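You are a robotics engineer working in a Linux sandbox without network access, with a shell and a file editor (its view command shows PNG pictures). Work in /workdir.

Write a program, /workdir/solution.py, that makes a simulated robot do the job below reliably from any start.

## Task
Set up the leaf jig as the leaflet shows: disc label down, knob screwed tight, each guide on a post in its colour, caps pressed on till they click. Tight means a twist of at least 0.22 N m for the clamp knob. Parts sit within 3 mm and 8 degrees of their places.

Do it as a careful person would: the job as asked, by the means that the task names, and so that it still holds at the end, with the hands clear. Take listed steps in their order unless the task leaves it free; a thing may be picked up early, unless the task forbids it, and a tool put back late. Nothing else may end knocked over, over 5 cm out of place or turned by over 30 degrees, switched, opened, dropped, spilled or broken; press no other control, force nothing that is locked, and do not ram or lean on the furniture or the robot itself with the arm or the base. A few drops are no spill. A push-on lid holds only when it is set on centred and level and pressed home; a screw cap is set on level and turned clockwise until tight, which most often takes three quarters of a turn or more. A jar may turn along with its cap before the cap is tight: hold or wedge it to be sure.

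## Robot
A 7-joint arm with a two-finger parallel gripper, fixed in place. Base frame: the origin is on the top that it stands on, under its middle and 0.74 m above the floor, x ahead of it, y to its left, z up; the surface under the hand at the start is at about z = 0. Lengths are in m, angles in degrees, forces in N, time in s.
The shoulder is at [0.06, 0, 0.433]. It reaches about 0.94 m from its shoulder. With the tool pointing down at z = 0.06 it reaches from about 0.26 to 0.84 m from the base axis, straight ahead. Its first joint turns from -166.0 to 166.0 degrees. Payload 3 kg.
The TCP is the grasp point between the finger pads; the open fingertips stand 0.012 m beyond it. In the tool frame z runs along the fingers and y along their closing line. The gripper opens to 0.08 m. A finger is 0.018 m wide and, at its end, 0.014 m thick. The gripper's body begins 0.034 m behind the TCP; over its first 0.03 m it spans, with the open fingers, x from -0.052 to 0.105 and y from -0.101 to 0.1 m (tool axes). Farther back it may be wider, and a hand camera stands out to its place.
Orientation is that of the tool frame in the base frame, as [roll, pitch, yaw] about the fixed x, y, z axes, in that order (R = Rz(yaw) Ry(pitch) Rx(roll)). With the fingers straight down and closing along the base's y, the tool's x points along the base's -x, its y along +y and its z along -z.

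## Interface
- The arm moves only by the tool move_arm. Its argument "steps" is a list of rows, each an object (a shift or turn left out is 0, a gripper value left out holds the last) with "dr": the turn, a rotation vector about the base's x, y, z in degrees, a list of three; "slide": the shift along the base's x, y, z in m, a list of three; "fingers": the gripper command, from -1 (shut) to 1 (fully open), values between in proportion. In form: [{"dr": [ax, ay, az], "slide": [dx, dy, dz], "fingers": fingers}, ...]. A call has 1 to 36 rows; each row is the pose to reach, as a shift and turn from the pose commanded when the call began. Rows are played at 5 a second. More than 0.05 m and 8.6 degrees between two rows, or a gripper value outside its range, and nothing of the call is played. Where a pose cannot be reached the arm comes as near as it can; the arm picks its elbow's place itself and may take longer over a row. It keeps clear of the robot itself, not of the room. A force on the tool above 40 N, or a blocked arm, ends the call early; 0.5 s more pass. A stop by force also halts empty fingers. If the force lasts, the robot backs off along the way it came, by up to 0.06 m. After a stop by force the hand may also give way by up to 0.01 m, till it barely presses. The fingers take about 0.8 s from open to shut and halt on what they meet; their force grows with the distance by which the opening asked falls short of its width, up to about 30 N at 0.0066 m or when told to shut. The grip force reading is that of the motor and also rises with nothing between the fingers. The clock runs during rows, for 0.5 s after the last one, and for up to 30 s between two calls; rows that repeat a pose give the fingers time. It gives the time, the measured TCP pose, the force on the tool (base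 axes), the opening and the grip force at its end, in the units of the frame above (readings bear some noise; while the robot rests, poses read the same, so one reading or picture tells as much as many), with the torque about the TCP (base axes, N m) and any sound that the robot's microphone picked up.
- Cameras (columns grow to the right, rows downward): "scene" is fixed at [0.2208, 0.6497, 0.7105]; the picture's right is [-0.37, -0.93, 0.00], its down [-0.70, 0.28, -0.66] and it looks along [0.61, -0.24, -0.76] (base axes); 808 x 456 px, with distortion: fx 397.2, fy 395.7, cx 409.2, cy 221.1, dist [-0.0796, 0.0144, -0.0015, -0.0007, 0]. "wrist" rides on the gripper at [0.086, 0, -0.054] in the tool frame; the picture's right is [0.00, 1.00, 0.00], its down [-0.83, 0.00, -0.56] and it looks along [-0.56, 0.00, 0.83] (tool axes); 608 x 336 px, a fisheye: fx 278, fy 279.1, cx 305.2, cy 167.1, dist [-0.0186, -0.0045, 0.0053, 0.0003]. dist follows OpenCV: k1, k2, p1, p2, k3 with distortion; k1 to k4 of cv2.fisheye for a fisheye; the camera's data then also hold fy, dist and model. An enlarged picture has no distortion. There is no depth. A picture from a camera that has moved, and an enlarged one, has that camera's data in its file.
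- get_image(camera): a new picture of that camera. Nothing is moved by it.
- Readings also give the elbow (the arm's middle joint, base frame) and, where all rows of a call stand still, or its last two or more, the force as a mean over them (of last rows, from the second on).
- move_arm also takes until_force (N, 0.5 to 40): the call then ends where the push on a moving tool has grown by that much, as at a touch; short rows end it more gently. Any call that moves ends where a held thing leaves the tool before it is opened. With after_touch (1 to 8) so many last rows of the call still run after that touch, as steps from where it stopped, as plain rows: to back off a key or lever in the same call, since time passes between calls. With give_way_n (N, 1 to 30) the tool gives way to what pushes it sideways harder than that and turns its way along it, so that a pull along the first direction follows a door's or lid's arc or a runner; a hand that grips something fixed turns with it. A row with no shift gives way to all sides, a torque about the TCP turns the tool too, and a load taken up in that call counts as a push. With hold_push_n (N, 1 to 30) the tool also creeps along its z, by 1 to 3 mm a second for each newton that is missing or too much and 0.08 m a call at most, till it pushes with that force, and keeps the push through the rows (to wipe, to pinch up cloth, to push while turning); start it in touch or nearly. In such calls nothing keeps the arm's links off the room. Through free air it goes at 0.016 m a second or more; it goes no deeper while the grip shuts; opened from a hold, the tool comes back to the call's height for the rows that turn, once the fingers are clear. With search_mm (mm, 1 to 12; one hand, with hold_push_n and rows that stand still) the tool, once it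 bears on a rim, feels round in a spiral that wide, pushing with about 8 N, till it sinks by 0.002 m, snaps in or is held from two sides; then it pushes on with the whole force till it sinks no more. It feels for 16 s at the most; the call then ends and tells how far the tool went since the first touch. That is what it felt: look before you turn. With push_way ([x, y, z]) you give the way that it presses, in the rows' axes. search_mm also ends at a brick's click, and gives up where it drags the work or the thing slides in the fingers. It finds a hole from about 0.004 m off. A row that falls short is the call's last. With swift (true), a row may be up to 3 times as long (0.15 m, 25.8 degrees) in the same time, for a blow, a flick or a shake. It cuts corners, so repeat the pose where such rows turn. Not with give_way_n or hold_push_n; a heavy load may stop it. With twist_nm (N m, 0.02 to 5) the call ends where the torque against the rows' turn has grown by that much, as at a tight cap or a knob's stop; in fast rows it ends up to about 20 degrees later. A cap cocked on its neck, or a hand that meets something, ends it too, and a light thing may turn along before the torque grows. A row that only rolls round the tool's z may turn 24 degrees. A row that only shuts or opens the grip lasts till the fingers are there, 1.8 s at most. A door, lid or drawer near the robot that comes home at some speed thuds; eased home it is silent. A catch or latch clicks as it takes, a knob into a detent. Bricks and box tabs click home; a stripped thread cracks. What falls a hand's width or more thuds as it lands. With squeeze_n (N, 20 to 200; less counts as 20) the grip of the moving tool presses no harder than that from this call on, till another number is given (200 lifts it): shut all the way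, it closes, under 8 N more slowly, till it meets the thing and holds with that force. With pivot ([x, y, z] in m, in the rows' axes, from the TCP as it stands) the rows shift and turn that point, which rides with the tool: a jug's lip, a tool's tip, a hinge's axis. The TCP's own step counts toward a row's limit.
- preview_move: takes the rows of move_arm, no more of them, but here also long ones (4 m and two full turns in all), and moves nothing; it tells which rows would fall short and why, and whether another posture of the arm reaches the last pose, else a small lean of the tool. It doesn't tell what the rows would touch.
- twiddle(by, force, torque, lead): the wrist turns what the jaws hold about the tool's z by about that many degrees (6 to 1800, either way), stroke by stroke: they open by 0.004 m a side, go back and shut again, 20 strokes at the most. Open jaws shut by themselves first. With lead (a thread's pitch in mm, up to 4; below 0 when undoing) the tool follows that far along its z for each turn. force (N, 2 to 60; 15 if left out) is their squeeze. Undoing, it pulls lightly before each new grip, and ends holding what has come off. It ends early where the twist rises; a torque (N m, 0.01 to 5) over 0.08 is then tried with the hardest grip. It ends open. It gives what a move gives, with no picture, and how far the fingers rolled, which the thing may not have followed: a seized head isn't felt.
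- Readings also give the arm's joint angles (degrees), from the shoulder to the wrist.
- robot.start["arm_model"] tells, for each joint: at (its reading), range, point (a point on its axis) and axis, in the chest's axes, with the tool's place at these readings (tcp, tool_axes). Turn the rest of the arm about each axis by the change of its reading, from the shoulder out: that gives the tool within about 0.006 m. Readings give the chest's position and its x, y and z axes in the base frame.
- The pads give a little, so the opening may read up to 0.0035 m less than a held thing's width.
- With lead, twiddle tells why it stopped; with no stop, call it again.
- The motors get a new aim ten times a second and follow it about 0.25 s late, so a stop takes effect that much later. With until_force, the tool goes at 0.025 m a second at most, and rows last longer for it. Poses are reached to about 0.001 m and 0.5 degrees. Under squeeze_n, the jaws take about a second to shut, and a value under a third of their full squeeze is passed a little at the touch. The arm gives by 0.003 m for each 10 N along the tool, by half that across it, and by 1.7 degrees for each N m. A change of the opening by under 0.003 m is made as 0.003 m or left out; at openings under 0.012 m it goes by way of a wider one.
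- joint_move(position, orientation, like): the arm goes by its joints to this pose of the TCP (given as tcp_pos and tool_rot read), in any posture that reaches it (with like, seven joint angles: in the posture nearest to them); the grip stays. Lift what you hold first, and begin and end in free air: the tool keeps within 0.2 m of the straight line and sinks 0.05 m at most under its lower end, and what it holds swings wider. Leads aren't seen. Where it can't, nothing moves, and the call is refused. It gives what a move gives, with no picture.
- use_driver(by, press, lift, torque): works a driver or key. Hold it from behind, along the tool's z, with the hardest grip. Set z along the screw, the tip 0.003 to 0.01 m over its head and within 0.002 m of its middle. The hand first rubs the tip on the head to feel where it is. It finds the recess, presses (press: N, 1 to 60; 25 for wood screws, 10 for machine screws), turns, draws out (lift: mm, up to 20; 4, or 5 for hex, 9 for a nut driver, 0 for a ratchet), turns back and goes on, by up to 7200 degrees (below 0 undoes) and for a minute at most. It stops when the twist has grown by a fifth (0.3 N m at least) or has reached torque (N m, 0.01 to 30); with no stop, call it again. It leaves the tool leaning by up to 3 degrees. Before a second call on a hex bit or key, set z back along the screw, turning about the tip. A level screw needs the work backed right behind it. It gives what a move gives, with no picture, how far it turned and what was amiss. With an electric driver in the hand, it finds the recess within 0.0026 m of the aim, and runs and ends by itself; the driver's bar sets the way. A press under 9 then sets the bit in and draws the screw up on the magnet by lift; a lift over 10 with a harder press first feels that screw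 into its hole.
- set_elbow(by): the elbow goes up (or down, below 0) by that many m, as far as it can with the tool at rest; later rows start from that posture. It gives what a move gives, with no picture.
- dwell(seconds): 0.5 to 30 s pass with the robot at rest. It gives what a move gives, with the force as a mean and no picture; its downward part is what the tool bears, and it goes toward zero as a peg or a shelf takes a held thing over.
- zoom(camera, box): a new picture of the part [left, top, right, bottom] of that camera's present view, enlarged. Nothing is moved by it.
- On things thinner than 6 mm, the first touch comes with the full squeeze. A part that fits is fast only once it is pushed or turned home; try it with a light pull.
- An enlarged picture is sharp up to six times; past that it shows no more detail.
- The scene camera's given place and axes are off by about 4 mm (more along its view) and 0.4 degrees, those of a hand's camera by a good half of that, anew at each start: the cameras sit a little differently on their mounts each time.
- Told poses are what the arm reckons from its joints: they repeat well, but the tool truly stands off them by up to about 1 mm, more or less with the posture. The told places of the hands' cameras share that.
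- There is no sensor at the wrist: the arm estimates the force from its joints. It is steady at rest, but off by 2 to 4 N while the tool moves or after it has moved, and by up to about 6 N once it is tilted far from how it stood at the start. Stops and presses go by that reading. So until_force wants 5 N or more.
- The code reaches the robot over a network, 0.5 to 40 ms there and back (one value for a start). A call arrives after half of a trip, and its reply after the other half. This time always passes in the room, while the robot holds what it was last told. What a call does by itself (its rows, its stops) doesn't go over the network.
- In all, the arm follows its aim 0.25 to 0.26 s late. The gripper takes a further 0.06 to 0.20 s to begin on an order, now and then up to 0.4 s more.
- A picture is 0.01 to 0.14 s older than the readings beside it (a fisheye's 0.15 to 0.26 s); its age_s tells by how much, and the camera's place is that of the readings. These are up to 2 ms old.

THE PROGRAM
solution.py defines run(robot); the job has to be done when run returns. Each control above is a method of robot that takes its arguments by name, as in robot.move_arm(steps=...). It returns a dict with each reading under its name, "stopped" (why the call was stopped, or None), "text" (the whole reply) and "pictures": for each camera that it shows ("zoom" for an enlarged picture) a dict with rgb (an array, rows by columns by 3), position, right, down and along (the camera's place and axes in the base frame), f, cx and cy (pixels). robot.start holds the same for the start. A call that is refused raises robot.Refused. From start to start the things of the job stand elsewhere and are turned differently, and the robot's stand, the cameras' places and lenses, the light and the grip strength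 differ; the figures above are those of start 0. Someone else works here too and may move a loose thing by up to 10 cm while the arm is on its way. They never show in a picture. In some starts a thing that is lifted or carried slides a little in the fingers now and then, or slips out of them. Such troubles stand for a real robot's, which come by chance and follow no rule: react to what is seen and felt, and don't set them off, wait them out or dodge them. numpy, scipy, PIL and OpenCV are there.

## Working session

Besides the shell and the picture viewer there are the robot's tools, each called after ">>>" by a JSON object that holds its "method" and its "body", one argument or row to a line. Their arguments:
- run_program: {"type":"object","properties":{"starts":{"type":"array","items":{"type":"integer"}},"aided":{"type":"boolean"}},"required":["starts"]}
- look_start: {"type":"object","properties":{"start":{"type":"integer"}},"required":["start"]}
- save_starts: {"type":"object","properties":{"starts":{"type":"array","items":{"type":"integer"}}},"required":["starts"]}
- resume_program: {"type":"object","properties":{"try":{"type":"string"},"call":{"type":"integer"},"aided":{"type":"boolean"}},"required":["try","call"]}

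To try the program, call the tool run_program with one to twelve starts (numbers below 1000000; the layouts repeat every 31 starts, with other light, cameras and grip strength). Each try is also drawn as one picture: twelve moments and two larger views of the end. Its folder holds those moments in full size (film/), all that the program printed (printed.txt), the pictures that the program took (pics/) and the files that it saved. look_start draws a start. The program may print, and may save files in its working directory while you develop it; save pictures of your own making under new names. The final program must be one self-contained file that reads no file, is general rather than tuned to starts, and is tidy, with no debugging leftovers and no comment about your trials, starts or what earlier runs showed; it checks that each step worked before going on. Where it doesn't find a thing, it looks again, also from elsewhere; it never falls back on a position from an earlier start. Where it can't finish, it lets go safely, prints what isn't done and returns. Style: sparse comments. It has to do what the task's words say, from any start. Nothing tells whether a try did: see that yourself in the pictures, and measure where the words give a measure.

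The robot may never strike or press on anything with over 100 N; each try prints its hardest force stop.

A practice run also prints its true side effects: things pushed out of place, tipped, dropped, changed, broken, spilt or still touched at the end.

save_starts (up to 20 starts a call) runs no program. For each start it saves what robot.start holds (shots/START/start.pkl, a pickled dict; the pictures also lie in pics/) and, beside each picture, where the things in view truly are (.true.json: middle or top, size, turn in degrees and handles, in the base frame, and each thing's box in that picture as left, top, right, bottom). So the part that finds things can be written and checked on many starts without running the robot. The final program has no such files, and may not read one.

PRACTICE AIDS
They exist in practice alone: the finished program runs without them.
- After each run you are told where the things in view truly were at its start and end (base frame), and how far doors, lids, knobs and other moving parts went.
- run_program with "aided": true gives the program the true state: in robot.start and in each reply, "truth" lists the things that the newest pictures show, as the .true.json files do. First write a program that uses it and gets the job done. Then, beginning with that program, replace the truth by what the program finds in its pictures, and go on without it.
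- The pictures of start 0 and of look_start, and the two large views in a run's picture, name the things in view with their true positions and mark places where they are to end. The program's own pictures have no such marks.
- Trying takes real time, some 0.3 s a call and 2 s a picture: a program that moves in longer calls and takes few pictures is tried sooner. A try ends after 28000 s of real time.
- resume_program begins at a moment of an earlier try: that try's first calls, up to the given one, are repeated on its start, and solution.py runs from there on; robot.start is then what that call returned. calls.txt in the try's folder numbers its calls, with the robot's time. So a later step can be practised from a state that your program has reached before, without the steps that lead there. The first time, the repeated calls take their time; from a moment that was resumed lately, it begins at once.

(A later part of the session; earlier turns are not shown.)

```bash
cd /workdir && cat src/30_sight.py
```

```text
# ---------------------------------------------------------------- pictures

class Eye:
    """What all pictures of the wrist camera share: its place on the hand and its colour cast."""

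    def __init__(self, start):
        picture = start["pictures"]["wrist"]
        axes = Rotation.from_matrix(np.column_stack([picture[k] for k in ("right", "down", "along")])).as_matrix()
        self.mount = tool_pose(start).inverse @ Pose(vec(*picture["position"]), axes)
        self.cast = vec(0, 0)

    def balance(self, views):
        """Takes the colour cast from the green table top."""
        hues = np.vstack([chroma(view.smooth).reshape(-1, 2) for view in views])
        green = (hues[:, 0] < -0.09) & (norm(hues - TABLE_HUE) < 0.2)
        if green.any():
            self.cast = np.median(hues[green], axis=0) - TABLE_HUE


TABLE_HUE = vec(-0.18, -0.16)
LEAD_LEVEL = 17 * MM


def chroma(rgb):
    return np.log((rgb[..., ::2] + 4) / (rgb[..., 1:2] + 4))


def disk(radius):
    size = 2 * max(0, round(radius)) + 1
    return cv2.getStructuringElement(cv2.MORPH_ELLIPSE, (size, size))


def morph(mask, operation, radius):
    return cv2.morphologyEx(mask.astype(np.uint8), operation, disk(radius)) > 0


class View:
    """One picture, with the pose of the hand that took it and what that hand hid."""

    def __init__(self, picture, eye, hand, carried):
        self.rgb, self.eye, self.hand, self.carried = np.asarray(picture["rgb"]), eye, hand, carried
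        self.size = np.array(self.rgb.shape[1::-1])
        self.focal = vec(picture["f"], picture.get("fy", picture["f"]))
        self.middle = vec(picture["cx"], picture["cy"])
        self.bend = np.append(1, picture["dist"])[::-1] if picture.get("model") == "fisheye" else None

    @property
    def camera(self):
        return self.hand @ self.eye.mount

    @property
    def smooth(self):
        return cv2.GaussianBlur(self.rgb.astype(np.float32), (0, 0), np.clip(self.focal[0] / 700, 0.7, 2))

    def radius(self, theta):
        return np.tan(theta) if self.bend is None else theta * np.polyval(self.bend, theta ** 2)

    def project(self, local):
        aside = np.maximum(norm(local[..., :2]), 1e-9)
        theta = np.minimum(np.arctan2(aside, local[..., 2]), 1.5)
        return self.middle + self.focal * local[..., :2] * (self.radius(theta) / aside)[..., None]

    def pixels(self, points):
        return self.project(self.camera.inverse @ points)

    def rays(self, pixels):
        offset, thetas = (pixels - self.middle) / self.focal, np.linspace(0, 1.45, 3000)
        theta = np.interp(norm(offset), self.radius(thetas), thetas)[..., None]
        return np.concatenate([unit(offset) * np.sin(theta), np.cos(theta)], axis=-1) @ self.camera.R.T

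    def scale(self, point):
        """Pixels to a metre at that point."""
        return self.focal[0] / norm(point - self.camera.p)

    def inside(self, pixels, margin=0):
        return ((pixels >= margin) & (pixels <= self.size - 1 - margin)).all(-1)

    def sample(self, image, points, outside=0):
        pixels = self.pixels(points)
        u, v = np.moveaxis(np.clip(pixels.round().astype(int), 0, self.size - 1), -1, 0)
        return np.where(self.inside(pixels), image[v, u], outside)

    def silhouette(self, scene, grow=4):
        columns, rows = -(-self.size // 3)
        pixels = np.dstack(np.meshgrid(np.arange(columns), np.arange(rows))).reshape(-1, 2) * 3.0 + 1
        hit = first_hit(scene, self.camera.p, self.rays(pixels))[1].reshape(rows, columns) >= 0
        return morph(hit.repeat(3, 0).repeat(3, 1)[:self.size[1], :self.size[0]], cv2.MORPH_DILATE, grow)

    @cached_property
    def open(self):
        """The pixels that show the room."""
        shown = ~self.silhouette(self.carried, self.focal[0] / 45)
        if self.bend is not None:
            shown &= norm(np.dstack(np.meshgrid(*map(np.arange, self.size))) - self.middle) < self.size[0] / 2 - 6
        return shown

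    @cached_property
    def masks(self):
        rgb = self.smooth
        u, v = np.moveaxis(chroma(rgb) - self.eye.cast.astype(np.float32), -1, 0)
        green = (u < -0.095) & (u > -0.45) & (np.abs(v + 0.16) < 0.2)
        wood = (u > 0.14) & (u < 0.5) & (v < -0.22) & (v > -0.7) & (v < -0.8 * u)
        lit = np.where(wood, rgb[..., 1] / 1.25, rgb[..., 1])[(green | wood) & self.open]
        light = rgb.max(-1) / (np.median(lit) if len(lit) else 80)
        green &= light > 0.12
        neutral = np.hypot(u - 0.04, v + 0.07) < 0.16
        masks = {"green": green, "wood": wood & (light > 0.62), "white": neutral & (light > 0.9),
                 "red": (u > 0.6) & (u + v > 0.45), "blue": (v - u > 0.7) & (v > 0.25), "bluish": v - u > 0.1,
                 "brass": (v < -0.75) & (u > 0.1) & (u + v < -0.3),
                 "black": (light < 0.66) & (np.hypot(u - 0.06, v + 0.1) < 0.3) & ~green}
        return {paint: mask & self.open for paint, mask in masks.items()}

    @cached_property
    def floor(self):
        """Per pixel the height of the bare table or board that it shows, infinite where it shows anything else."""
        seam = self.focal[0] / 200
        bare = morph(self.masks["green"] | self.masks["wood"], cv2.MORPH_CLOSE, seam)
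        _, labels, stats, _ = cv2.connectedComponentsWithStats(morph(bare, cv2.MORPH_OPEN, seam).astype(np.uint8))
        bare &= (labels > 0) & (stats[labels, cv2.CC_STAT_AREA] > 1500)
        table = morph(self.masks["green"], cv2.MORPH_OPEN, seam)
        return np.where(bare, np.where(table, 0, BOARD), np.inf).astype(np.float32)

    def shows_bare(self, place, half):
        """Whether there is only table or board to be seen within half (mm) of a place."""
        spread = np.linspace(-half, half, 9)
        return np.isfinite(self.sample(self.floor, flat(place) + grid(spread, spread, [BOARD / MM]), np.inf)).all()

    def blobs(self, kind, fixed):
        """Where blobs of a kind's paints lie that the fixed things don't explain, and how much each looks the part."""
        mask = np.any([self.masks[paint] for paint in kind.paints], axis=0)
        alike_fixed = [([solid for solid in shape if solid.paint in kind.paints], pose) for shape, pose in fixed]
        mask = morph(morph(mask, cv2.MORPH_OPEN, 1), cv2.MORPH_CLOSE, 1) & ~self.silhouette(alike_fixed, 3)
        ground = np.maximum(np.isfinite(self.floor), 0.4 * self.silhouette(fixed, 0))
        _, labels, stats, _ = cv2.connectedComponentsWithStats(mask.astype(np.uint8))
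        depth = cv2.distanceTransform(mask.astype(np.uint8), cv2.DIST_L2, 3)
        for k in np.flatnonzero(stats[1:, cv2.CC_STAT_AREA] > 20) + 1:
            blob = labels == k
            ray = self.rays(np.average(np.argwhere(blob)[:, ::-1], axis=0, weights=depth[blob] ** 2))
            if ray[2] > -0.45:
                continue
            place = self.camera.p + ray * (LEAD_LEVEL - self.camera.p[2]) / ray[2]
            usual = kind.area * (self.scale(place) * MM) ** 2
            around = morph(blob, cv2.MORPH_DILATE, 6) & ~morph(blob, cv2.MORPH_DILATE, 3)
            likeness = (np.exp(-2 * np.log(blob.sum() / usual) ** 2) * ground[around].mean() ** 1.5
                        * min(1, 14 * depth[blob].max() ** 2 / usual))
            if likeness > 0.03:
                yield place, likeness * -ray[2]


# ---------------------------------------------------------------- fitting shapes to pictures

TINTS = {
    "red": lambda r, g, b: 2 * (r - g) / (r + g + b + 20),
    "blue": lambda r, g, b: 2 * (b - r) / (r + g + b + 20),
    "brass": lambda r, g, b: 2 * (r - b) / (r + g + b + 20),
    "beige": lambda r, g, b: 6 * (r - b) / (r + g + b + 20),
    "black": lambda r, g, b: -np.log(np.maximum(np.maximum(r, g), b) + 8),
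    "hole": lambda r, g, b: -np.log(r + g + b + 8),
    "white": lambda r, g, b: np.log(np.minimum(np.minimum(r, g), b) + 8),
}
Sighting = namedtuple("Sighting", "view camera shape pose others")
Fit = namedtuple("Fit", "pose score support", defaults=[0])


def visible_outline(shape, pose, others, eye):
    """The parts of a shape's outline that stand against another paint and that nothing hides."""
    spacing = max(solid.radius for solid in shape) / 25
    pieces = [(*solid.contour(pose.inverse @ eye, spacing), k) for k, solid in enumerate(shape) if solid.paint in TINTS]
    points, along, outward = (np.vstack([piece[k] for piece in pieces]) for k in range(3))
    owner = np.concatenate([np.full(len(piece[0]), piece[3]) for piece in pieces])
    scene = [(shape, pose), *others]
    paints = np.array([solid.paint for solids, _ in scene for solid in solids] + ["none"])
    rays = pose @ (points + vec(-0.2, 0.4, 1)[:, None, None] * MM * outward) - eye
    ranges, met = (a.reshape(3, -1) for a in first_hit(scene, eye, rays.reshape(-1, 3)))
    clear = (paints[met[1:]] != paints[owner]) & ((1 - ranges[1:]) * norm(rays[1:]) < 3 * MM)
    keep = (met[0] == owner) & clear.all(0)
    return points[keep], along[keep], outward[keep], paints[owner[keep]]


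class Edges:
    """The edges of a picture that lie within reach (mm) of a shape's outline."""

    def __init__(self, sighting, reach):
        view, camera, shape, pose, others = sighting
        points, along, outward, paints = visible_outline(shape, pose, others, camera.p)
        local = camera.inverse @ pose
        at = view.project(local @ points)
        along, outward = (view.project(local @ (points + 0.1 * MM * way)) - at for way in (along, outward))
        normal = unit(along[:, ::-1] * vec(1, -1))
        scale = 10 * dot(outward, normal)
        normal, scale = normal * np.sign(scale)[:, None], np.abs(scale)
        keep = view.inside(at, 5)
        self.points, self.normal, self.scale, paints, at, along = (
            a[keep] for a in (points, normal, scale, paints, at, unit(along)))
        self.found, self.sharp = at, np.zeros(len(at), bool)
        if len(at):
            self.search(view.rgb.astype(np.float32), along, paints, np.maximum(0.7, reach * self.scale / 14))

    def search(self, rgb, along, paints, step):
        offsets = np.arange(-19, 20)
        spots = self.found[:, None] + (self.normal * step[:, None])[:, None] * offsets[:, None]
        profile = np.mean([cv2.remap(rgb, (spots + side * along[:, None]).astype(np.float32), None, cv2.INTER_LINEAR,
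                                     borderMode=cv2.BORDER_REPLICATE) for side in (-2, -1, 0, 1, 2)], axis=0)
        tint = np.empty(profile.shape[:2])
        for paint in set(paints):
            tint[paints == paint] = TINTS[paint](*np.moveaxis(profile[paints == paint], -1, 0))
        drop, offsets = tint[:, :-6] - tint[:, 6:], offsets[3:-3]
        best = (drop * (1 - 0.6 * (offsets / 16) ** 2)).argmax(1)
        self.sharp = drop[np.arange(len(best)), best] > 0.11
        slope = norm(profile[:, 2:-4] - profile[:, 4:-2])
        peak = np.where(np.abs(offsets - offsets[best, None]) <= 3, slope, 0).argmax(1)
        weight = np.where(np.abs(offsets - offsets[peak, None]) <= 2, slope, 0) ** 2 + 1e-12
        self.found = self.found + self.normal * (step * (weight @ offsets) / weight.sum(1))[:, None]

    def misses(self, sighting):
        at = sighting.view.project((sighting.camera.inverse @ sighting.pose) @ self.points)
        return dot(at - self.found, self.normal) / self.scale


def refine(sightings, slack, reaches):
    """Finds the x, of about the size of slack, that lays the outlines of sightings(x) on the pictures' edges.

    Also gives the share of the outlines that then lies on edges, and by how many points that outweighs the rest.
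    """
    x, slack = np.zeros(len(slack)), vec(*slack)
    for reach in reaches:
        edges = [Edges(sighting, reach) for sighting in sightings(x)]

        def misses(x):
            return np.concatenate([e.misses(sighting) for e, sighting in zip(edges, sightings(x))])

        miss = misses(x)
        J = np.column_stack([(misses(x + 0.01 * way) - miss) / 0.01 for way in np.eye(len(x))])
        trust = np.concatenate([e.sharp * 25 / max(len(e.sharp), 60) for e in edges])
        step, spread = np.zeros(len(x)), max(0.15, reach / 6)
        for width in (4, 2, 1, 1, 1):
            weighted = J.T * trust / ((width * spread) ** 2 + (miss + J @ step) ** 2)
            step = np.linalg.solve(weighted @ J + np.diag(slack ** -2), -weighted @ miss - x / slack ** 2)
        x = x + step
    errors = [np.where(e.sharp, np.abs(e.misses(sighting)) / np.maximum(0.4, 1.2 / e.scale), np.inf)
              for e, sighting in zip(edges, sightings(x))]
    share = np.mean([(error < 1).sum() / max(len(error), 12) for error in errors])
    return x, share, (2 * np.exp(-np.concatenate(errors) ** 2) - 1).sum()


def fit(shape, pose, views, slack, reaches, others=(), axes=np.eye(3)):
    """Refines a pose that may be off by slack: three shifts in mm and three turns in degrees along axes."""
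    middle, cameras = pose @ corners(shape).mean(0), [view.camera for view in views]
    sway = [0.5] * (3 * len(views)) if len(views) > 1 else []

    def sightings(x):
        moved, offsets = pose.nudged(x, middle, axes), x[6:].reshape(-1, 3) if sway else [0]
        return [Sighting(view, camera.shifted(offset * MM), shape, moved, [*others, *view.carried])
                for view, camera, offset in zip(views, cameras, offsets)]

    x, *merits = refine(sightings, [*slack, *sway], reaches)
    return Fit(pose.nudged(x, middle, axes), *merits)


def blob_planes(view, paints, near):
    """The normals of planes through the camera that touch the blob of these paints nearest to a point."""
    scale = view.scale(near)
    mask = np.any([view.masks[paint] for paint in paints], axis=0)
    mask = morph(morph(mask, cv2.MORPH_CLOSE, 0.7 * MM * scale), cv2.MORPH_OPEN, 1.5 * MM * scale)
    contours = cv2.findContours(mask.astype(np.uint8), cv2.RETR_EXTERNAL, cv2.CHAIN_APPROX_NONE)[0]
    depths = [(cv2.pointPolygonTest(c, view.pixels(near).tolist(), True), k) for k, c in enumerate(contours)
              if cv2.contourArea(c) > (10 * MM * scale) ** 2]
    if not depths or max(depths)[0] < -0.025 * scale:
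        return None
    rays = view.rays(contours[max(depths)[1]][:, 0].astype(float))
    axis = unit(rays.mean(0))
    ways = turn(axis, np.arange(0, 360, 15)) @ unit(np.cross(axis, view.camera.R[:, 0]))
    return unit(ways - ((rays / (rays @ axis)[:, None]) @ ways.T).max(0)[:, None] * axis)


ALL_TURNS = Rotation.random(5000, random_state=1).as_matrix().astype(np.float32)


def guesses(kind, views, near):
    """Poses in which the part's hull would touch the rims of its blobs in two views."""
    points, seen = corners(kind.shape), []
    for view in views:
        normals = blob_planes(view, kind.paints, near)
        if normals is not None:
            reach = np.column_stack([(n @ ALL_TURNS @ points.T).max(1) for n in normals])
            seen.append((normals, normals @ view.camera.p - reach))
    found = []
    for a, b in combinations(seen, 2):
        normals, wanted = np.vstack([a[0], b[0]]), np.hstack([a[1], b[1]])
        places = wanted @ np.linalg.pinv(normals).T
        miss = np.abs(places @ normals.T - wanted).mean(1)
        for _ in range(4):
            k = miss.argmin()
            found.append((miss[k], Pose(places[k], Rotation.from_matrix(ALL_TURNS[k]).as_matrix())))
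            miss[alike(kind, ALL_TURNS, ALL_TURNS[k], 40)] = np.inf
    rough = [pose for miss, pose in sorted(found, key=lambda item: item[0]) if miss < 3 * MM]
    poses = []
    for pose in [settled(kind, pose) for pose in rough] + rough[:8]:
        if not any(alike(kind, pose.R, p.R, 15) and norm(pose.p - p.p) < 6 * MM for p in poses):
            poses.append(pose)
    return poses


def settled(kind, pose):
    """The nearest pose that is upright, on its side or upside down."""
    tilt = angle(pose.R[:, 2], Z)
    return pose.turned(turn(np.cross(Z, pose.R[:, 2]), 90 * round(tilt / 90) - tilt), pose @ corners(kind.shape).mean(0))


def alike(kind, A, B, degrees):
    return (angle(A[..., 2], B[:, 2]) < degrees) & (kind.is_round | (angle(A[..., 0], B[:, 0]) < degrees))


def recognise(kind, views, near, others):
    """The pose near a point in which a part of this kind best explains the views."""
    fits = [fit(kind.shape, pose, views, [10] * 3 + [25] * 3, (6, 4, 2.5, 1.5, 1, 0.7), others)
            for pose in guesses(kind, views, near)]
    fits = [f for f in fits if -6 * MM < (f.pose @ corners(kind.shape))[:, 2].min() < 0.055]
    return max(fits, key=lambda f: f.support, default=Fit(None, 0.0))


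def scan(view, probes, yaws, step=4 * MM):
    """The standing pose in which probes (paint, weight, points) best match one picture."""
    pad = int(max(norm(flat(points)).max() for _, _, points in probes) / step) + 2
    count = round(0.9 / step) + 2 * pad
    low = flat(view.camera.p) - flat(vec(1, 1, 1)) * step * count / 2
    cells = low + step * np.dstack([*np.indices((count, count)), np.zeros((count, count))])

    @lru_cache(None)
    def layer(paint, z):
        mask = cv2.dilate(view.masks[paint].astype(np.float32), disk(paint == "bluish"))
        return cv2.GaussianBlur(view.sample(mask, cells + z * Z).astype(np.float32), (0, 0), 0.7)

    best = Fit(None, -np.inf)
    for yaw in yaws:
        total = np.zeros((count - 2 * pad,) * 2, np.float32)
        for paint, weight, points in probes:
            for x, y, z in points @ turn(Z, yaw).T:
                i, j = pad + round(x / step), pad + round(y / step)
                total += weight / len(points) * layer(paint, round(z, 3))[i:i + len(total), j:j + len(total)]
        if total.max() > best.score:
            i, j = np.unravel_index(total.argmax(), total.shape)
            best = Fit(standing(cells[i + pad, j + pad], yaw), total.max())
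    return best


JIG_PROBES = [("red", 0.25, grid([-77, 77], [0], [28, 34])), ("blue", 0.25, grid([0], [-77, 77], [28, 34])),
              ("white", 0.5, np.vstack([grid([-68, 68], [-25, 0, 25], [12]) @ turn(Z, a) for a in (45, -45)])),
              ("white", -0.5, np.vstack([grid([-86, 86], [-50, 0, 50], [12]) @ turn(Z, a) for a in (45, -45)]))]


def label_ring(radius, sides):
    points = IN_RACK @ ring(radius, 0, sides)
    return points[points[:, 2] > 40 * MM]


DISC_PROBES = [("bluish", 0.35, label_ring(56.4, 16)), ("white", 0.4, label_ring(49, 12)),
               ("wood", 0.25, grid([6, 25], [-40, 0, 40], [22])), ("bluish", -0.35, label_ring(47, 12)),
               ("white", -0.15, label_ring(68, 12))]
LEAFLET_PROBES = [("white", 0.5, np.vstack([grid([92], np.linspace(-195, 195, 14), [12]),
                                            grid([75], [-195, 195], [60]), grid([53], [-195, 195], [120])])),
                  ("green", 0.25, grid([112], np.linspace(-195, 195, 14), [0])),
                  ("white", -0.25, grid([112], np.linspace(-195, 195, 14), [0])),
                  ("green", 0.25, grid([90], [-226, 226], [0])), ("white", -0.25, grid([90], [-226, 226], [0]))]


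# ---------------------------------------------------------------- free space

class Relief:
    """For each cell of a map, the height up to which something may stand there."""

    LEVELS = vec(0, 4, 8, 12, 16, 20, 25, 31, 38, 46, 55, 65, 78, 92, 110, 130, 155, 180, 210, 240) * MM

    def __init__(self, middle, half, step):
        count = round(2 * half / step) + 1
        self.low, self.step = flat(middle - half), step
        self.cells = self.low + step * np.dstack([*np.indices((count, count)), np.zeros((count, count))])
        self.height = np.full((count, count), TALL, np.float32)
        self.grown = {}

    def carve(self, view):
        """What a sight line to the bare floor passes through is free."""
        height, near = self.height.copy(), self.distance(view.camera.p) < 2 * view.camera.p[2]
        for z in self.LEVELS[self.LEVELS < view.camera.p[2]]:
            todo = near & (height > z + 1e-6)
            free = view.sample(view.floor, self.cells[todo] + z * Z, np.inf) <= z + 1e-6
            height[todo] = np.where(free, z, height[todo])
        self.set(height)

    def distance(self, point):
        return norm(self.cells - flat(point))

    def set(self, height):
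        self.height, self.grown = height.astype(np.float32), {}

    def surface(self, scene):
        """The height of a scene's upper side in each cell, NaN where it has none."""
        top, eye = np.full(self.height.shape, np.nan), flat(scene[0][1].p) + 20 * Z
        near = self.distance(eye) < max(norm(flat(pose @ corners(shape) - eye)).max() for shape, pose in scene)
        ranges = first_hit(scene, eye, self.cells[near] - eye)[0]
        top[near] = np.where(np.isfinite(ranges), eye[2] * (1 - ranges), np.nan)
        return top

    def stamp(self, scene):
        top = self.surface(scene)
        self.set(np.where(np.isnan(top), self.height, top))

    def index(self, points):
        index = np.clip(np.rint((points - self.low)[..., :2] / self.step).astype(int), 0, len(self.height) - 1)
        return index[..., 0], index[..., 1]

    def holds(self, points):
        index = (points - self.low)[..., :2] / self.step
        return ((index >= 0) & (index <= len(self.height) - 1)).all(-1)

    def gap(self, points, margin):
        """How high each point is above all that stands within margin of it."""
        if margin not in self.grown:
            self.grown[margin] = cv2.dilate(self.height, disk(margin / self.step))
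        return points[..., 2] - self.grown[margin][self.index(points)]
```

>>> {"method": "run_program", "body": {
  "starts": [2,11,15,26,27,28,29,30,34,36,38,49],
  "aided": true
}}

```text
start 2: the program ran to its end; ended at 1254 s after 829 calls; force stops 0; side effects: none; picture: runs/019_start2/film.png
truly, at the start (base frame, m): leaf jig base middle [0.265, 0.47, 0.029], turned -90.0 degrees; recordable disc middle [0.337, 0.685, 0.071], turned 90.0 degrees; red arc guide middle [0.198, 0.791, 0.019], turned 144.0 degrees; blue arc guide middle [0.261, 0.636, 0.019], turned 176.0 degrees; red arc guide middle [0.229, 0.312, 0.019], turned 27.0 degrees; blue arc guide middle [0.232, 0.207, 0.019], turned -180.0 degrees; black post cap middle [0.291, 0.725, 0.019], turned 151.0 degrees; black post cap middle [0.339, 0.78, 0.019], turned 76.0 degrees; black post cap middle [0.329, 0.229, 0.019], turned -35.0 degrees; black post cap middle [0.363, 0.193, 0.019], turned -83.0 degrees; clamp knob middle [0.366, 0.09, 0.017], turned -146.0 degrees; leaf jig leaflet middle [0.54, 0.47, 0.133], turned -88.0 degrees; jig knob board middle [0.275, 0.255, 0.006], turned -90.0 degrees
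truly, at the end (base frame, m): leaf jig base middle [0.265, 0.47, 0.029], turned -90.0 degrees; recordable disc middle [0.265, 0.47, 0.037], turned 88.0 degrees; red arc guide middle [0.225, 0.51, 0.044], turned 135.0 degrees; blue arc guide middle [0.222, 0.427, 0.044], turned -134.0 degrees; red arc guide middle [0.305, 0.43, 0.044], turned -45.0 degrees; blue arc guide middle [0.308, 0.512, 0.044], turned 45.0 degrees; black post cap middle [0.319, 0.524, 0.058], turned -168.0 degrees; black post cap middle [0.21, 0.524, 0.058], turned 142.0 degrees; black post cap middle [0.319, 0.415, 0.058], turned -37.0 degrees; black post cap middle [0.21, 0.415, 0.058], turned -6.0 degrees; clamp knob middle [0.265, 0.47, 0.054], turned 61.0 degrees; jig disc board middle [0.275, 0.685, 0.016], turned -90.0 degrees; leaf jig leaflet middle [0.54, 0.47, 0.133], turned -88.0 degrees; jig knob board middle [0.275, 0.255, 0.006], turned -90.0 degrees
Trying again: the arm didn't get there (stopped in row 3: the held thing left the tool; the commanded pose is now the measured one)
Trying again: the blue guide didn't go on
The leaf jig is set up.
calls 829 wall 1441 cpu 101

start 11: the program ran to its end; ended at 1055 s after 693 calls; force stops 0; side effects: none; picture: runs/019_start11/film.png
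truly, at the start (base frame, m): leaf jig base middle [0.265, 0.52, 0.029], turned -90.0 degrees; recordable disc middle [0.337, 0.735, 0.071], turned 90.0 degrees; red arc guide middle [0.181, 0.79, 0.017], turned 103.0 degrees; blue arc guide middle [0.17, 0.67, 0.015], turned 78.0 degrees; red arc guide middle [0.204, 0.393, 0.019], turned -78.0 degrees; blue arc guide middle [0.232, 0.257, 0.019], turned -180.0 degrees; black post cap middle [0.257, 0.734, 0.019], turned 20.0 degrees; black post cap middle [0.283, 0.684, 0.019], turned -58.0 degrees; black post cap middle [0.302, 0.402, 0.019], turned -6.0 degrees; black post cap middle [0.263, 0.187, 0.007], turned -17.0 degrees; clamp knob middle [0.34, 0.28, 0.029], turned 92.0 degrees; jig knob board middle [0.275, 0.305, 0.006], turned -90.0 degrees; leaf jig leaflet middle [0.541, 0.582, 0.133], turned -93.0 degrees; jig disc board middle [0.275, 0.735, 0.016], turned -90.0 degrees; orange club t-shirt middle [0.339, 0.014, 0.039], its own corners (two of the hem, then the upper outer ends) [[0.242, -0.002, 0.006], [0.331, -0.019, 0.006], [0.412, -0.05, 0.005], [0.303, 0.095, 0.005]], the middle of its top edge [0.438, 0.051, 0.015], 21% lying open; shirt basket middle [0.34, 0.01, 0.033], turned -90.0 degrees
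truly, at the end (base frame, m): leaf jig base middle [0.264, 0.52, 0.029], turned -90.0 degrees; recordable disc middle [0.264, 0.52, 0.037], turned 89.0 degrees; red arc guide middle [0.224, 0.56, 0.044], turned 135.0 degrees; blue arc guide middle [0.306, 0.562, 0.044], turned 46.0 degrees; red arc guide middle [0.304, 0.48, 0.044], turned -44.0 degrees; blue arc guide middle [0.222, 0.477, 0.044], turned -135.0 degrees; black post cap middle [0.21, 0.574, 0.058], turned 6.0 degrees; black post cap middle [0.21, 0.465, 0.058], turned -21.0 degrees; black post cap middle [0.319, 0.465, 0.058], turned 32.0 degrees; black post cap middle [0.318, 0.574, 0.058], turned 92.0 degrees; clamp knob middle [0.264, 0.52, 0.054], turned 126.0 degrees; leaf jig leaflet middle [0.541, 0.582, 0.133], turned -93.0 degrees; jig disc board middle [0.275, 0.735, 0.016], turned -90.0 degrees; jig knob board middle [0.275, 0.305, 0.006], turned -90.0 degrees
Trying again: the arm didn't get there (the held thing left the tool; the commanded pose is now the measured one)
Trying again: the cap is no longer where it was
The leaf jig is set up.
calls 693 wall 1265 cpu 85

start 15: the program ran to its end; ended at 856 s after 558 calls; force stops 0; side effects: none; picture: runs/019_start15/film.png
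truly, at the start (base frame, m): leaf jig base middle [0.314, 0.35, 0.029], turned -89.0 degrees; recordable disc middle [0.335, 0.586, 0.071], turned 91.0 degrees; red arc guide middle [0.233, 0.706, 0.014], turned 43.0 degrees; blue arc guide middle [0.232, 0.536, 0.019], turned -179.0 degrees; red arc guide middle [0.235, 0.203, 0.019], turned -180.0 degrees; blue arc guide middle [0.232, 0.107, 0.019], turned -180.0 degrees; black post cap middle [0.331, 0.73, 0.007], turned -123.0 degrees; black post cap middle [0.293, 0.488, 0.019], turned -159.0 degrees; black post cap middle [0.335, 0.183, 0.019], turned -104.0 degrees; black post cap middle [0.375, 0.232, 0.007], turned 55.0 degrees; clamp knob middle [0.359, 0.069, 0.029], turned 63.0 degrees; leaf jig leaflet middle [0.523, 0.329, 0.133], turned -84.0 degrees; jig knob board middle [0.275, 0.155, 0.006], turned -90.0 degrees; jig disc board middle [0.274, 0.585, 0.016], turned -89.0 degrees
truly, at the end (base frame, m): leaf jig base middle [0.314, 0.35, 0.029], turned -89.0 degrees; recordable disc middle [0.314, 0.35, 0.037], turned 80.0 degrees; red arc guide middle [0.354, 0.31, 0.044], turned -44.0 degrees; blue arc guide middle [0.272, 0.307, 0.044], turned -134.0 degrees; red arc guide middle [0.273, 0.389, 0.044], turned 136.0 degrees; blue arc guide middle [0.091, 0.12, 0.004], turned -24.0 degrees; black post cap middle [0.331, 0.73, 0.007], turned -123.0 degrees; black post cap middle [0.293, 0.488, 0.019], turned -159.0 degrees; black post cap middle [0.335, 0.183, 0.019], turned -104.0 degrees; black post cap middle [0.375, 0.232, 0.007], turned 55.0 degrees; clamp knob middle [0.314, 0.35, 0.054], turned 105.0 degrees; orange club t-shirt middle [0.339, -0.136, 0.039], its own corners (two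 of the hem, then the upper outer ends) [[0.242, -0.152, 0.006], [0.331, -0.169, 0.006], [0.412, -0.2, 0.005], [0.303, -0.055, 0.005]], the middle of its top edge [0.438, -0.099, 0.015], 21% lying open; shirt basket middle [0.34, -0.14, 0.033], turned -90.0 degrees
Trying again: the red guide didn't go on
Trying again: the red guide didn't go on
Trying again: the arm didn't get there (stopped in row 6: the held thing left the tool; the commanded pose is now the measured one)
Trying again: the arm didn't get there (stopped in row 3: the held thing left the tool; the commanded pose is now the measured one)
Trying again: there is no room to look
Trying again: no blue guide was found
Trying again: there is no room to look
Trying again: there is no room to look
Trying again: no blue guide was found
Trying again: there is no room to look
Trying again: there is no room to look
Trying again: no blue guide was found
Trying again: there is no room to look
^^^^^^
SystemError: dev abort

calls 558 wall 1004 cpu 72

start 26: the program ran to its end; ended at 1007 s after 640 calls; force stops 0; side effects: none; picture: runs/019_start26/film.png
truly, at the start (base frame, m): leaf jig base middle [0.265, 0.37, 0.029], turned -90.0 degrees; recordable disc middle [0.336, 0.581, 0.071], turned 93.0 degrees; red arc guide middle [0.204, 0.702, 0.014], turned 85.0 degrees; blue arc guide middle [0.239, 0.577, 0.019], turned 86.0 degrees; red arc guide middle [0.256, 0.207, 0.019], turned 95.0 degrees; blue arc guide middle [0.232, 0.106, 0.019], turned -179.0 degrees; black post cap middle [0.314, 0.522, 0.019], turned 167.0 degrees; black post cap middle [0.174, 0.566, 0.007], turned -111.0 degrees; black post cap middle [0.361, 0.136, 0.019], turned -13.0 degrees; black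 post cap middle [0.332, 0.285, 0.01], turned -122.0 degrees; clamp knob middle [0.354, 0.065, 0.029], turned 174.0 degrees; leaf jig leaflet middle [0.529, 0.266, 0.133], turned -97.0 degrees; jig knob board middle [0.275, 0.155, 0.006], turned -89.0 degrees; jig disc board middle [0.274, 0.578, 0.016], turned -87.0 degrees; orange club t-shirt middle [0.339, -0.136, 0.039], its own corners (two of the hem, then the upper outer ends) [[0.242, -0.151, 0.006], [0.332, -0.169, 0.006], [0.412, -0.2, 0.005], [0.303, -0.055, 0.005]], the middle of its top edge [0.438, -0.099, 0.015], 21% lying open
truly, at the end (base frame, m): leaf jig base middle [0.265, 0.37, 0.029], turned -90.0 degrees; recordable disc middle [0.265, 0.37, 0.037], turned 90.0 degrees; red arc guide middle [0.305, 0.33, 0.044], turned -45.0 degrees; blue arc guide middle [0.307, 0.412, 0.044], turned 45.0 degrees; red arc guide middle [0.224, 0.41, 0.044], turned 135.0 degrees; blue arc guide middle [0.222, 0.327, 0.044], turned -135.0 degrees; black post cap middle [0.319, 0.315, 0.058], turned -112.0 degrees; black post cap middle [0.21, 0.424, 0.058], turned -137.0 degrees; black post cap middle [0.21, 0.315, 0.058], turned -7.0 degrees; black post cap middle [0.319, 0.424, 0.058], turned -109.0 degrees; clamp knob middle [0.265, 0.37, 0.054], turned -142.0 degrees; leaf jig leaflet middle [0.529, 0.266, 0.133], turned -97.0 degrees; jig disc board middle [0.274, 0.578, 0.016], turned -87.0 degrees; jig knob board middle [0.275, 0.155, 0.006], turned -89.0 degrees
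The leaf jig is set up.
calls 640 wall 1177 cpu 79

start 27: the program ran to its end; ended at 903 s after 552 calls; force stops 1, the hardest at 40 N; side effects: none; picture: runs/019_start27/film.png
truly, at the start (base frame, m): leaf jig base middle [0.243, 0.473, 0.029], turned -93.0 degrees; recordable disc middle [0.345, 0.691, 0.071], turned 86.0 degrees; red arc guide middle [0.212, 0.78, 0.019], turned -89.0 degrees; blue arc guide middle [0.195, 0.633, 0.019], turned 131.0 degrees; red arc guide middle [0.235, 0.303, 0.019], turned -180.0 degrees; blue arc guide middle [0.232, 0.207, 0.019], turned -180.0 degrees; black post cap middle [0.322, 0.718, 0.019], turned -1.0 degrees; black post cap middle [0.273, 0.681, 0.019], turned -154.0 degrees; black post cap middle [0.174, 0.308, 0.007], turned 151.0 degrees; black post cap middle [0.182, 0.37, 0.007], turned 112.0 degrees; clamp knob middle [0.341, 0.227, 0.029], turned 46.0 degrees; leaf jig leaflet middle [0.519, 0.405, 0.133], turned -84.0 degrees; jig knob board middle [0.275, 0.255, 0.006], turned -90.0 degrees
truly, at the end (base frame, m): leaf jig base middle [0.243, 0.472, 0.029], turned -93.0 degrees; recordable disc middle [0.243, 0.472, 0.037], turned 86.0 degrees; red arc guide middle [0.205, 0.515, 0.044], turned 131.0 degrees; blue arc guide middle [0.288, 0.512, 0.044], turned 42.0 degrees; red arc guide middle [0.28, 0.43, 0.044], turned -49.0 degrees; blue arc guide middle [0.198, 0.433, 0.044], turned -139.0 degrees; black post cap middle [0.192, 0.53, 0.058], turned 92.0 degrees; black post cap middle [0.294, 0.415, 0.058], turned -138.0 degrees; black post cap middle [0.3, 0.523, 0.058], turned 174.0 degrees; black post cap middle [0.185, 0.421, 0.058], turned -118.0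 degrees; clamp knob middle [0.243, 0.472, 0.054], turned 74.0 degrees; jig knob board middle [0.275, 0.255, 0.006], turned -90.0 degrees; leaf jig leaflet middle [0.519, 0.405, 0.133], turned -84.0 degrees; jig disc board middle [0.283, 0.695, 0.016], turned -94.0 degrees
The leaf jig is set up.
calls 552 wall 1097 cpu 65

start 28: the program ran to its end; ended at 950 s after 623 calls; force stops 0; side effects: none; picture: runs/019_start28/film.png
truly, at the start (base frame, m): leaf jig base middle [0.52, 0.145, 0.029], turned -135.0 degrees; recordable disc middle [0.722, 0.246, 0.071], turned 45.0 degrees; red arc guide middle [0.766, 0.418, 0.007], turned 173.0 degrees; blue arc guide middle [0.584, 0.307, 0.019], turned 81.0 degrees; red arc guide middle [0.386, 0.058, 0.019], turned 133.0 degrees; blue arc guide middle [0.313, -0.004, 0.019], turned 133.0 degrees; black post cap middle [0.649, 0.402, 0.007], turned 35.0 degrees; black post cap middle [0.643, 0.23, 0.019], turned 120.0 degrees; black post cap middle [0.473, -0.017, 0.019], turned -77.0 degrees; black post cap middle [0.34, -0.133, 0.007], turned 139.0 degrees; clamp knob middle [0.405, -0.065, 0.029], turned 125.0 degrees; leaf jig leaflet middle [0.732, 0.008, 0.133], turned -136.0 degrees; jig knob board middle [0.378, -0.003, 0.006], turned -137.0 degrees; jig disc board middle [0.679, 0.29, 0.016], turned -135.0 degrees
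truly, at the end (base frame, m): leaf jig base middle [0.519, 0.144, 0.029], turned -135.0 degrees; recordable disc middle [0.52, 0.144, 0.037], turned 43.0 degrees; red arc guide middle [0.52, 0.087, 0.044], turned -91.0 degrees; blue arc guide middle [0.46, 0.145, 0.044], turned 180.0 degrees; red arc guide middle [0.52, 0.201, 0.044], turned 90.0 degrees; blue arc guide middle [0.58, 0.144, 0.044], turned -1.0 degrees; black post cap middle [0.52, 0.221, 0.058], turned 8.0 degrees; black post cap middle [0.596, 0.144, 0.058], turned -115.0 degrees; black post cap middle [0.442, 0.145, 0.058], turned -59.0 degrees; black post cap middle [0.519, 0.067, 0.058], turned -9.0 degrees; clamp knob middle [0.519, 0.144, 0.054], turned 145.0 degrees; leaf jig leaflet middle [0.732, 0.008, 0.133], turned -136.0 degrees; jig disc board middle [0.679, 0.29, 0.016], turned -135.0 degrees; jig knob board middle [0.378, -0.003, 0.006], turned -137.0 degrees
Trying again: the arm didn't get there (the held thing left the tool; the commanded pose is now the measured one)
The leaf jig is set up.
calls 623 wall 1119 cpu 75

start 29: the program ran to its end; ended at 1093 s after 704 calls; force stops 2, the hardest at 46 N; side effects: none; picture: runs/019_start29/film.png
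truly, at the start (base frame, m): leaf jig base middle [0.196, 0.477, 0.029], turned -9.0 degrees; recordable disc middle [0.337, 0.685, 0.071], turned 90.0 degrees; red arc guide middle [0.217, 0.777, 0.019], turned -69.0 degrees; blue arc guide middle [0.226, 0.636, 0.019], turned 32.0 degrees; red arc guide middle [0.225, 0.318, 0.019], turned -49.0 degrees; blue arc guide middle [0.232, 0.207, 0.019], turned -180.0 degrees; black post cap middle [0.302, 0.613, 0.019], turned 100.0 degrees; black post cap middle [0.308, 0.722, 0.019], turned 73.0 degrees; black post cap middle [0.378, 0.268, 0.007], turned 103.0 degrees; black post cap middle [0.285, 0.173, 0.019], turned 153.0 degrees; clamp knob middle [0.426, 0.085, 0.017], turned 116.0 degrees; leaf jig leaflet middle [0.529, 0.559, 0.133], turned -103.0 degrees; jig knob board middle [0.275, 0.255, 0.006], turned -90.0 degrees; jig disc board middle [0.275, 0.685, 0.016], turned -90.0 degrees
truly, at the end (base frame, m): leaf jig base middle [0.197, 0.476, 0.029], turned -9.0 degrees; recordable disc middle [0.197, 0.476, 0.037], turned 81.0 degrees; red arc guide middle [0.242, 0.51, 0.044], turned 36.0 degrees; blue arc guide middle [0.232, 0.428, 0.044], turned -53.0 degrees; red arc guide middle [0.151, 0.443, 0.044], turned -143.0 degrees; blue arc guide middle [0.161, 0.525, 0.044], turned 127.0 degrees; black post cap middle [0.151, 0.538, 0.058], turned 177.0 degrees; black post cap middle [0.258, 0.522, 0.058], turned 95.0 degrees; black post cap middle [0.135, 0.43, 0.058], turned 128.0 degrees; black post cap middle [0.242, 0.414, 0.058], turned 155.0 degrees; clamp knob middle [0.197, 0.476, 0.054], turned -23.0 degrees; jig knob board middle [0.275, 0.255, 0.006], turned -90.0 degrees; jig disc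 board middle [0.275, 0.685, 0.016], turned -90.0 degrees; leaf jig leaflet middle [0.529, 0.559, 0.133], turned -103.0 degrees
Trying again: the arm didn't get there (stopped in row 4: the force on the tool passed its limit at 40 N (the readings are from after the stop); the commanded pose is now the measured one)
Trying again: the arm didn't get there (stopped in row 4: the force on the tool passed its limit at 46 N (the readings are from after the stop); the commanded pose is now the measured one)
The leaf jig is set up.
calls 704 wall 1283 cpu 93

start 30: the program ran to its end; ended at 1060 s after 700 calls; force stops 0; side effects: none; picture: runs/019_start30/film.png
truly, at the start (base frame, m): leaf jig base middle [0.52, 0.145, 0.029], turned -135.0 degrees; recordable disc middle [0.722, 0.246, 0.071], turned 45.0 degrees; red arc guide middle [0.741, 0.459, 0.007], turned 173.0 degrees; blue arc guide middle [0.579, 0.275, 0.019], turned -180.0 degrees; red arc guide middle [0.381, 0.048, 0.019], turned 135.0 degrees; blue arc guide middle [0.31, -0.018, 0.019], turned 135.0 degrees; black post cap middle [0.706, 0.272, 0.019], turned 148.0 degrees; black post cap middle [0.655, 0.249, 0.019], turned 105.0 degrees; black post cap middle [0.49, 0.054, 0.01], turned -94.0 degrees; black post cap middle [0.426, -0.081, 0.019], turned -108.0 degrees; clamp knob middle [0.37, -0.115, 0.029], turned -11.0 degrees
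truly, at the end (base frame, m): leaf jig base middle [0.519, 0.145, 0.029], turned -135.0 degrees; recordable disc middle [0.519, 0.144, 0.037], turned 44.0 degrees; red arc guide middle [0.52, 0.088, 0.044], turned -90.0 degrees; blue arc guide middle [0.46, 0.144, 0.044], turned -180.0 degrees; red arc guide middle [0.52, 0.201, 0.044], turned 91.0 degrees; blue arc guide middle [0.58, 0.145, 0.044], turned 0.0 degrees; black post cap middle [0.596, 0.145, 0.058], turned 179.0 degrees; black post cap middle [0.52, 0.068, 0.058], turned 99.0 degrees; black post cap middle [0.519, 0.222, 0.058], turned 157.0 degrees; black post cap middle [0.442, 0.144, 0.058], turned -78.0 degrees; clamp knob middle [0.519, 0.145, 0.054], turned 8.0 degrees; jig disc board middle [0.679, 0.29, 0.016], turned -135.0 degrees; jig knob board middle [0.375, -0.014, 0.006], turned -135.0 degrees; leaf jig leaflet middle [0.657, -0.075, 0.133], turned -144.0 degrees
Trying again: the red guide is no longer where it was
The leaf jig is set up.
calls 700 wall 1256 cpu 85

start 34: the program ran to its end; ended at 996 s after 654 calls; force stops 0; side effects: none; picture: runs/019_start34/film.png
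truly, at the start (base frame, m): leaf jig base middle [0.52, 0.145, 0.029], turned -135.0 degrees; recordable disc middle [0.718, 0.247, 0.071], turned 43.0 degrees; red arc guide middle [0.684, 0.354, 0.019], turned -121.0 degrees; blue arc guide middle [0.612, 0.291, 0.019], turned 133.0 degrees; red arc guide middle [0.391, 0.047, 0.019], turned 37.0 degrees; blue arc guide middle [0.31, -0.018, 0.019], turned 135.0 degrees; black post cap middle [0.646, 0.214, 0.019], turned 42.0 degrees; black post cap middle [0.796, 0.313, 0.019], turned -173.0 degrees; black post cap middle [0.488, -0.013, 0.019], turned -16.0 degrees; black post cap middle [0.272, -0.116, 0.007], turned -117.0 degrees; clamp knob middle [0.433, -0.051, 0.029], turned -13.0 degrees; leaf jig leaflet middle [0.658, -0.046, 0.133], turned -132.0 degrees; jig knob board middle [0.375, -0.014, 0.006], turned -135.0 degrees; orange club t-shirt middle [0.214, -0.265, 0.039], its own corners (two of the hem, then the upper outer ends) [[0.135, -0.208, 0.006], [0.186, -0.283, 0.006], [0.221, -0.362, 0.005], [0.246, -0.182, 0.005]], the middle of its top edge [0.31, -0.309, 0.015], 21% lying open; shirt basket middle [0.212, -0.269, 0.033], turned -135.0 degrees
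truly, at the end (base frame, m): leaf jig base middle [0.519, 0.144, 0.029], turned -135.0 degrees; recordable disc middle [0.519, 0.144, 0.037], turned 44.0 degrees; red arc guide middle [0.519, 0.201, 0.044], turned 90.0 degrees; blue arc guide middle [0.459, 0.144, 0.044], turned -180.0 degrees; red arc guide middle [0.519, 0.088, 0.044], turned -90.0 degrees; blue arc guide middle [0.579, 0.145, 0.044], turned -1.0 degrees; black post cap middle [0.519, 0.067, 0.058], turned -33.0 degrees; black post cap middle [0.442, 0.145, 0.058], turned 179.0 degrees; black post cap middle [0.519, 0.221, 0.058], turned -20.0 degrees; black post cap middle [0.596, 0.144, 0.058], turned -23.0 degrees; clamp knob middle [0.519, 0.144, 0.054], turned 9.0 degrees; leaf jig leaflet middle [0.658, -0.046, 0.133], turned -132.0 degrees; jig disc board middle [0.676, 0.293, 0.016], turned -137.0 degrees; jig knob board middle [0.375, -0.014, 0.006], turned -135.0 degrees
Trying again: the cap is no longer where it was
The leaf jig is set up.
calls 654 wall 1204 cpu 83

start 36: the program ran to its end; ended at 1038 s after 672 calls; force stops 0; side effects: none; picture: runs/019_start36/film.png
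truly, at the start (base frame, m): leaf jig base middle [0.45, 0.161, 0.029], turned -144.0 degrees; recordable disc middle [0.687, 0.211, 0.071], turned 45.0 degrees; red arc guide middle [0.643, 0.367, 0.019], turned 6.0 degrees; blue arc guide middle [0.584, 0.257, 0.019], turned -145.0 degrees; red arc guide middle [0.345, 0.012, 0.019], turned 135.0 degrees; blue arc guide middle [0.275, -0.053, 0.019], turned 135.0 degrees; black post cap middle [0.668, 0.247, 0.019], turned 107.0 degrees; black post cap middle [0.63, 0.155, 0.019], turned 132.0 degrees; black post cap middle [0.353, 0.098, 0.007], turned -172.0 degrees; black post cap middle [0.464, 0.014, 0.007], turned 17.0 degrees; clamp knob middle [0.376, -0.109, 0.029], turned -95.0 degrees; leaf jig leaflet middle [0.618, -0.137, 0.133], turned -128.0 degrees; jig knob board middle [0.339, -0.05, 0.006], turned -135.0 degrees; jig disc board middle [0.644, 0.254, 0.016], turned -135.0 degrees
truly, at the end (base frame, m): leaf jig base middle [0.45, 0.161, 0.029], turned -144.0 degrees; recordable disc middle [0.45, 0.161, 0.037], turned 36.0 degrees; red arc guide middle [0.458, 0.217, 0.044], turned 82.0 degrees; blue arc guide middle [0.39, 0.169, 0.044], turned 172.0 degrees; red arc guide middle [0.441, 0.105, 0.044], turned -99.0 degrees; blue arc guide middle [0.509, 0.152, 0.044], turned -8.0 degrees; black post cap middle [0.526, 0.149, 0.058], turned 152.0 degrees; black post cap middle [0.461, 0.237, 0.058], turned 1.0 degrees; black post cap middle [0.438, 0.085, 0.058], turned -145.0 degrees; black post cap middle [0.373, 0.172, 0.058], turned 28.0 degrees; clamp knob middle [0.45, 0.161, 0.054], turned -64.0 degrees; jig knob board middle [0.339, -0.05, 0.006], turned -135.0 degrees; jig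 disc board middle [0.644, 0.254, 0.016], turned -135.0 degrees
Trying again: the arm didn't get there (the held thing left the tool; the commanded pose is now the measured one)
The leaf jig is set up.
calls 672 wall 1222 cpu 82

start 38: the program ran to its end; ended at 1136 s after 742 calls; force stops 0; side effects: none; picture: runs/019_start38/film.png
truly, at the start (base frame, m): leaf jig base middle [0.265, 0.47, 0.029], turned -90.0 degrees; recordable disc middle [0.336, 0.685, 0.071], turned 90.0 degrees; red arc guide middle [0.179, 0.757, 0.017], turned -100.0 degrees; blue arc guide middle [0.216, 0.614, 0.019], turned 163.0 degrees; red arc guide middle [0.258, 0.322, 0.019], turned -15.0 degrees; blue arc guide middle [0.233, 0.21, 0.019], turned 178.0 degrees; black post cap middle [0.288, 0.712, 0.019], turned 93.0 degrees; black post cap middle [0.3, 0.605, 0.019], turned -90.0 degrees; black post cap middle [0.396, 0.352, 0.007], turned -154.0 degrees; black post cap middle [0.284, 0.182, 0.019], turned -82.0 degrees; clamp knob middle [0.451, 0.2, 0.017], turned 28.0 degrees
truly, at the end (base frame, m): leaf jig base middle [0.265, 0.47, 0.029], turned -90.0 degrees; recordable disc middle [0.265, 0.47, 0.037], turned 89.0 degrees; red arc guide middle [0.225, 0.509, 0.044], turned 135.0 degrees; blue arc guide middle [0.308, 0.512, 0.044], turned 45.0 degrees; red arc guide middle [0.305, 0.429, 0.044], turned -45.0 degrees; blue arc guide middle [0.223, 0.427, 0.044], turned -136.0 degrees; black post cap middle [0.21, 0.524, 0.058], turned 62.0 degrees; black post cap middle [0.319, 0.415, 0.058], turned -31.0 degrees; black post cap middle [0.319, 0.524, 0.058], turned 46.0 degrees; black post cap middle [0.21, 0.415, 0.058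], turned -4.0 degrees; clamp knob middle [0.265, 0.47, 0.054], turned -14.0 degrees; leaf jig leaflet middle [0.512, 0.525, 0.133], turned -92.0 degrees; jig disc board middle [0.275, 0.685, 0.016], turned -90.0 degrees; jig knob board middle [0.278, 0.257, 0.006], turned -92.0 degrees
Trying again: the cap is no longer where it was
The leaf jig is set up.
calls 742 wall 1308 cpu 94

start 49: the program ran to its end; ended at 976 s after 604 calls; force stops 0; side effects: none; picture: runs/019_start49/film.png
truly, at the start (base frame, m): leaf jig base middle [0.265, 0.42, 0.029], turned -90.0 degrees; recordable disc middle [0.336, 0.635, 0.071], turned 90.0 degrees; red arc guide middle [0.194, 0.713, 0.019], turned -24.0 degrees; blue arc guide middle [0.251, 0.583, 0.019], turned -11.0 degrees; red arc guide middle [0.192, 0.285, 0.019], turned -106.0 degrees; blue arc guide middle [0.232, 0.157, 0.019], turned -180.0 degrees; black post cap middle [0.3, 0.715, 0.019], turned -90.0 degrees; black post cap middle [0.299, 0.655, 0.019], turned 91.0 degrees; black post cap middle [0.289, 0.091, 0.007], turned 7.0 degrees; black post cap middle [0.358, 0.087, 0.007], turned 85.0 degrees; clamp knob middle [0.321, 0.17, 0.029], turned 0.0 degrees; leaf jig leaflet middle [0.486, 0.371, 0.133], turned -93.0 degrees; jig knob board middle [0.275, 0.205, 0.006], turned -90.0 degrees; orange club t-shirt middle [0.339, -0.086, 0.039], its own corners (two of the hem, then the upper outer ends) [[0.242, -0.101, 0.006], [0.332, -0.119, 0.006], [0.412, -0.15, 0.005], [0.303, -0.005, 0.005]], the middle of its top edge [0.438, -0.049, 0.015], 21% lying open; jig disc board middle [0.275, 0.635, 0.016], turned -90.0 degrees
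truly, at the end (base frame, m): leaf jig base middle [0.265, 0.419, 0.029], turned -90.0 degrees; recordable disc middle [0.265, 0.419, 0.037], turned 90.0 degrees; red arc guide middle [0.305, 0.379, 0.044], turned -46.0 degrees; blue arc guide middle [0.223, 0.377, 0.044], turned -135.0 degrees; red arc guide middle [0.225, 0.459, 0.044], turned 134.0 degrees; blue arc guide middle [0.308, 0.461, 0.044], turned 45.0 degrees; black post cap middle [0.211, 0.473, 0.058], turned 15.0 degrees; black post cap middle [0.21, 0.365, 0.058], turned -14.0 degrees; black post cap middle [0.32, 0.473, 0.058], turned 72.0 degrees; black post cap middle [0.319, 0.364, 0.058], turned -179.0 degrees; clamp knob middle [0.265, 0.419, 0.054], turned 16.0 degrees; leaf jig leaflet middle [0.486, 0.371, 0.133], turned -93.0 degrees; jig knob board middle [0.275, 0.205, 0.006], turned -90.0 degrees; jig disc board middle [0.274, 0.635, 0.016], turned -90.0 degrees
Trying again: it found no way there; nothing moved
The leaf jig is set up.
calls 604 wall 1118 cpu 69
```

```bash
cd /workdir && grep -n "^ *[0-9]* *!" runs/019_start15/trace.txt | cut -c1-170 | head -30; echo; grep -n "passed its limit" runs/019_start29/trace.txt runs/019_start27/trace.txt | cut -c1-220
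```

```text
338: 310 ! lower Trouble("the red guide didn't go on")
355: 319 ! lower Trouble("the red guide didn't go on")
391: 356 ! pick Trouble("the arm didn't get there (stopped in row 6: the held thing left the tool; the commanded pose is now the measured one)")
486: 434  ! hover_over Trouble("the arm didn't get there (stopped in row 3: the held thing left the tool; the commanded pose is now the measured one)")
487: 434 ! lower Trouble("the arm didn't get there (stopped in row 3: the held thing left the tool; the commanded pose is now the measured one)")
499: 439   ! examine Trouble('there is no room to look')
500: 439  ! find Trouble('there is no room to look')
501: 439 ! pick Trouble('there is no room to look')
525: 475  ! find Trouble('no blue guide was found')
526: 475 ! pick Trouble('no blue guide was found')
532: 476   ! examine Trouble('there is no room to look')
533: 476  ! find Trouble('there is no room to look')
534: 476 ! pick Trouble('there is no room to look')
540: 477   ! examine Trouble('there is no room to look')
541: 477  ! find Trouble('there is no room to look')
542: 477 ! pick Trouble('there is no room to look')
567: 516  ! find Trouble('no blue guide was found')
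568: 516 ! pick Trouble('no blue guide was found')
574: 517   ! examine Trouble('there is no room to look')
575: 517  ! find Trouble('there is no room to look')
576: 517 ! pick Trouble('there is no room to look')
582: 518   ! examine Trouble('there is no room to look')
583: 518  ! find Trouble('there is no room to look')
584: 518 ! pick Trouble('there is no room to look')
609: 557  ! find Trouble('no blue guide was found')
610: 557 ! pick Trouble('no blue guide was found')
616: 558   ! examine Trouble('there is no room to look')
617: 558  ! find Trouble('there is no room to look')
618: 558 ! pick Trouble('there is no room to look')

runs/019_start29/trace.txt:116: 138  . move_arm  [426.6  86.1  68.6] F [-1.5  2.3  1. ] w 0.0489 0.0 q  stopped in row 4: the force on the tool passed its limit at 40 N (the readings are from after the stop); the c 
runs/019_start29/trace.txt:117: 138 ! pick Trouble("the arm didn't get there (stopped in row 4: the force on the tool passed its limit at 40 N (the readings are from after the stop); the commanded pose is now the measure
runs/019_start29/trace.txt:141: 163  . move_arm  [425.7  85.8  68.9] F [-2.4  2.8  1.8] w 0.0489 0.0 q  stopped in row 4: the force on the tool passed its limit at 46 N (the readings are from after the stop); the c 
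runs/019_start29/trace.txt:142: 163 ! pick Trouble("the arm didn't get there (stopped in row 4: the force on the tool passed its limit at 46 N (the readings are from after the stop); the commanded pose is now the measure
runs/019_start27/trace.txt:633: 544   . move_arm  [184.7 421.4  65.7] F [ 0.4 -0.1  0.3] w 0.0252 0.1 q  stopped in row 2: the force on the tool passed its limit at 40 N (the readings are from after the stop); the c 
```

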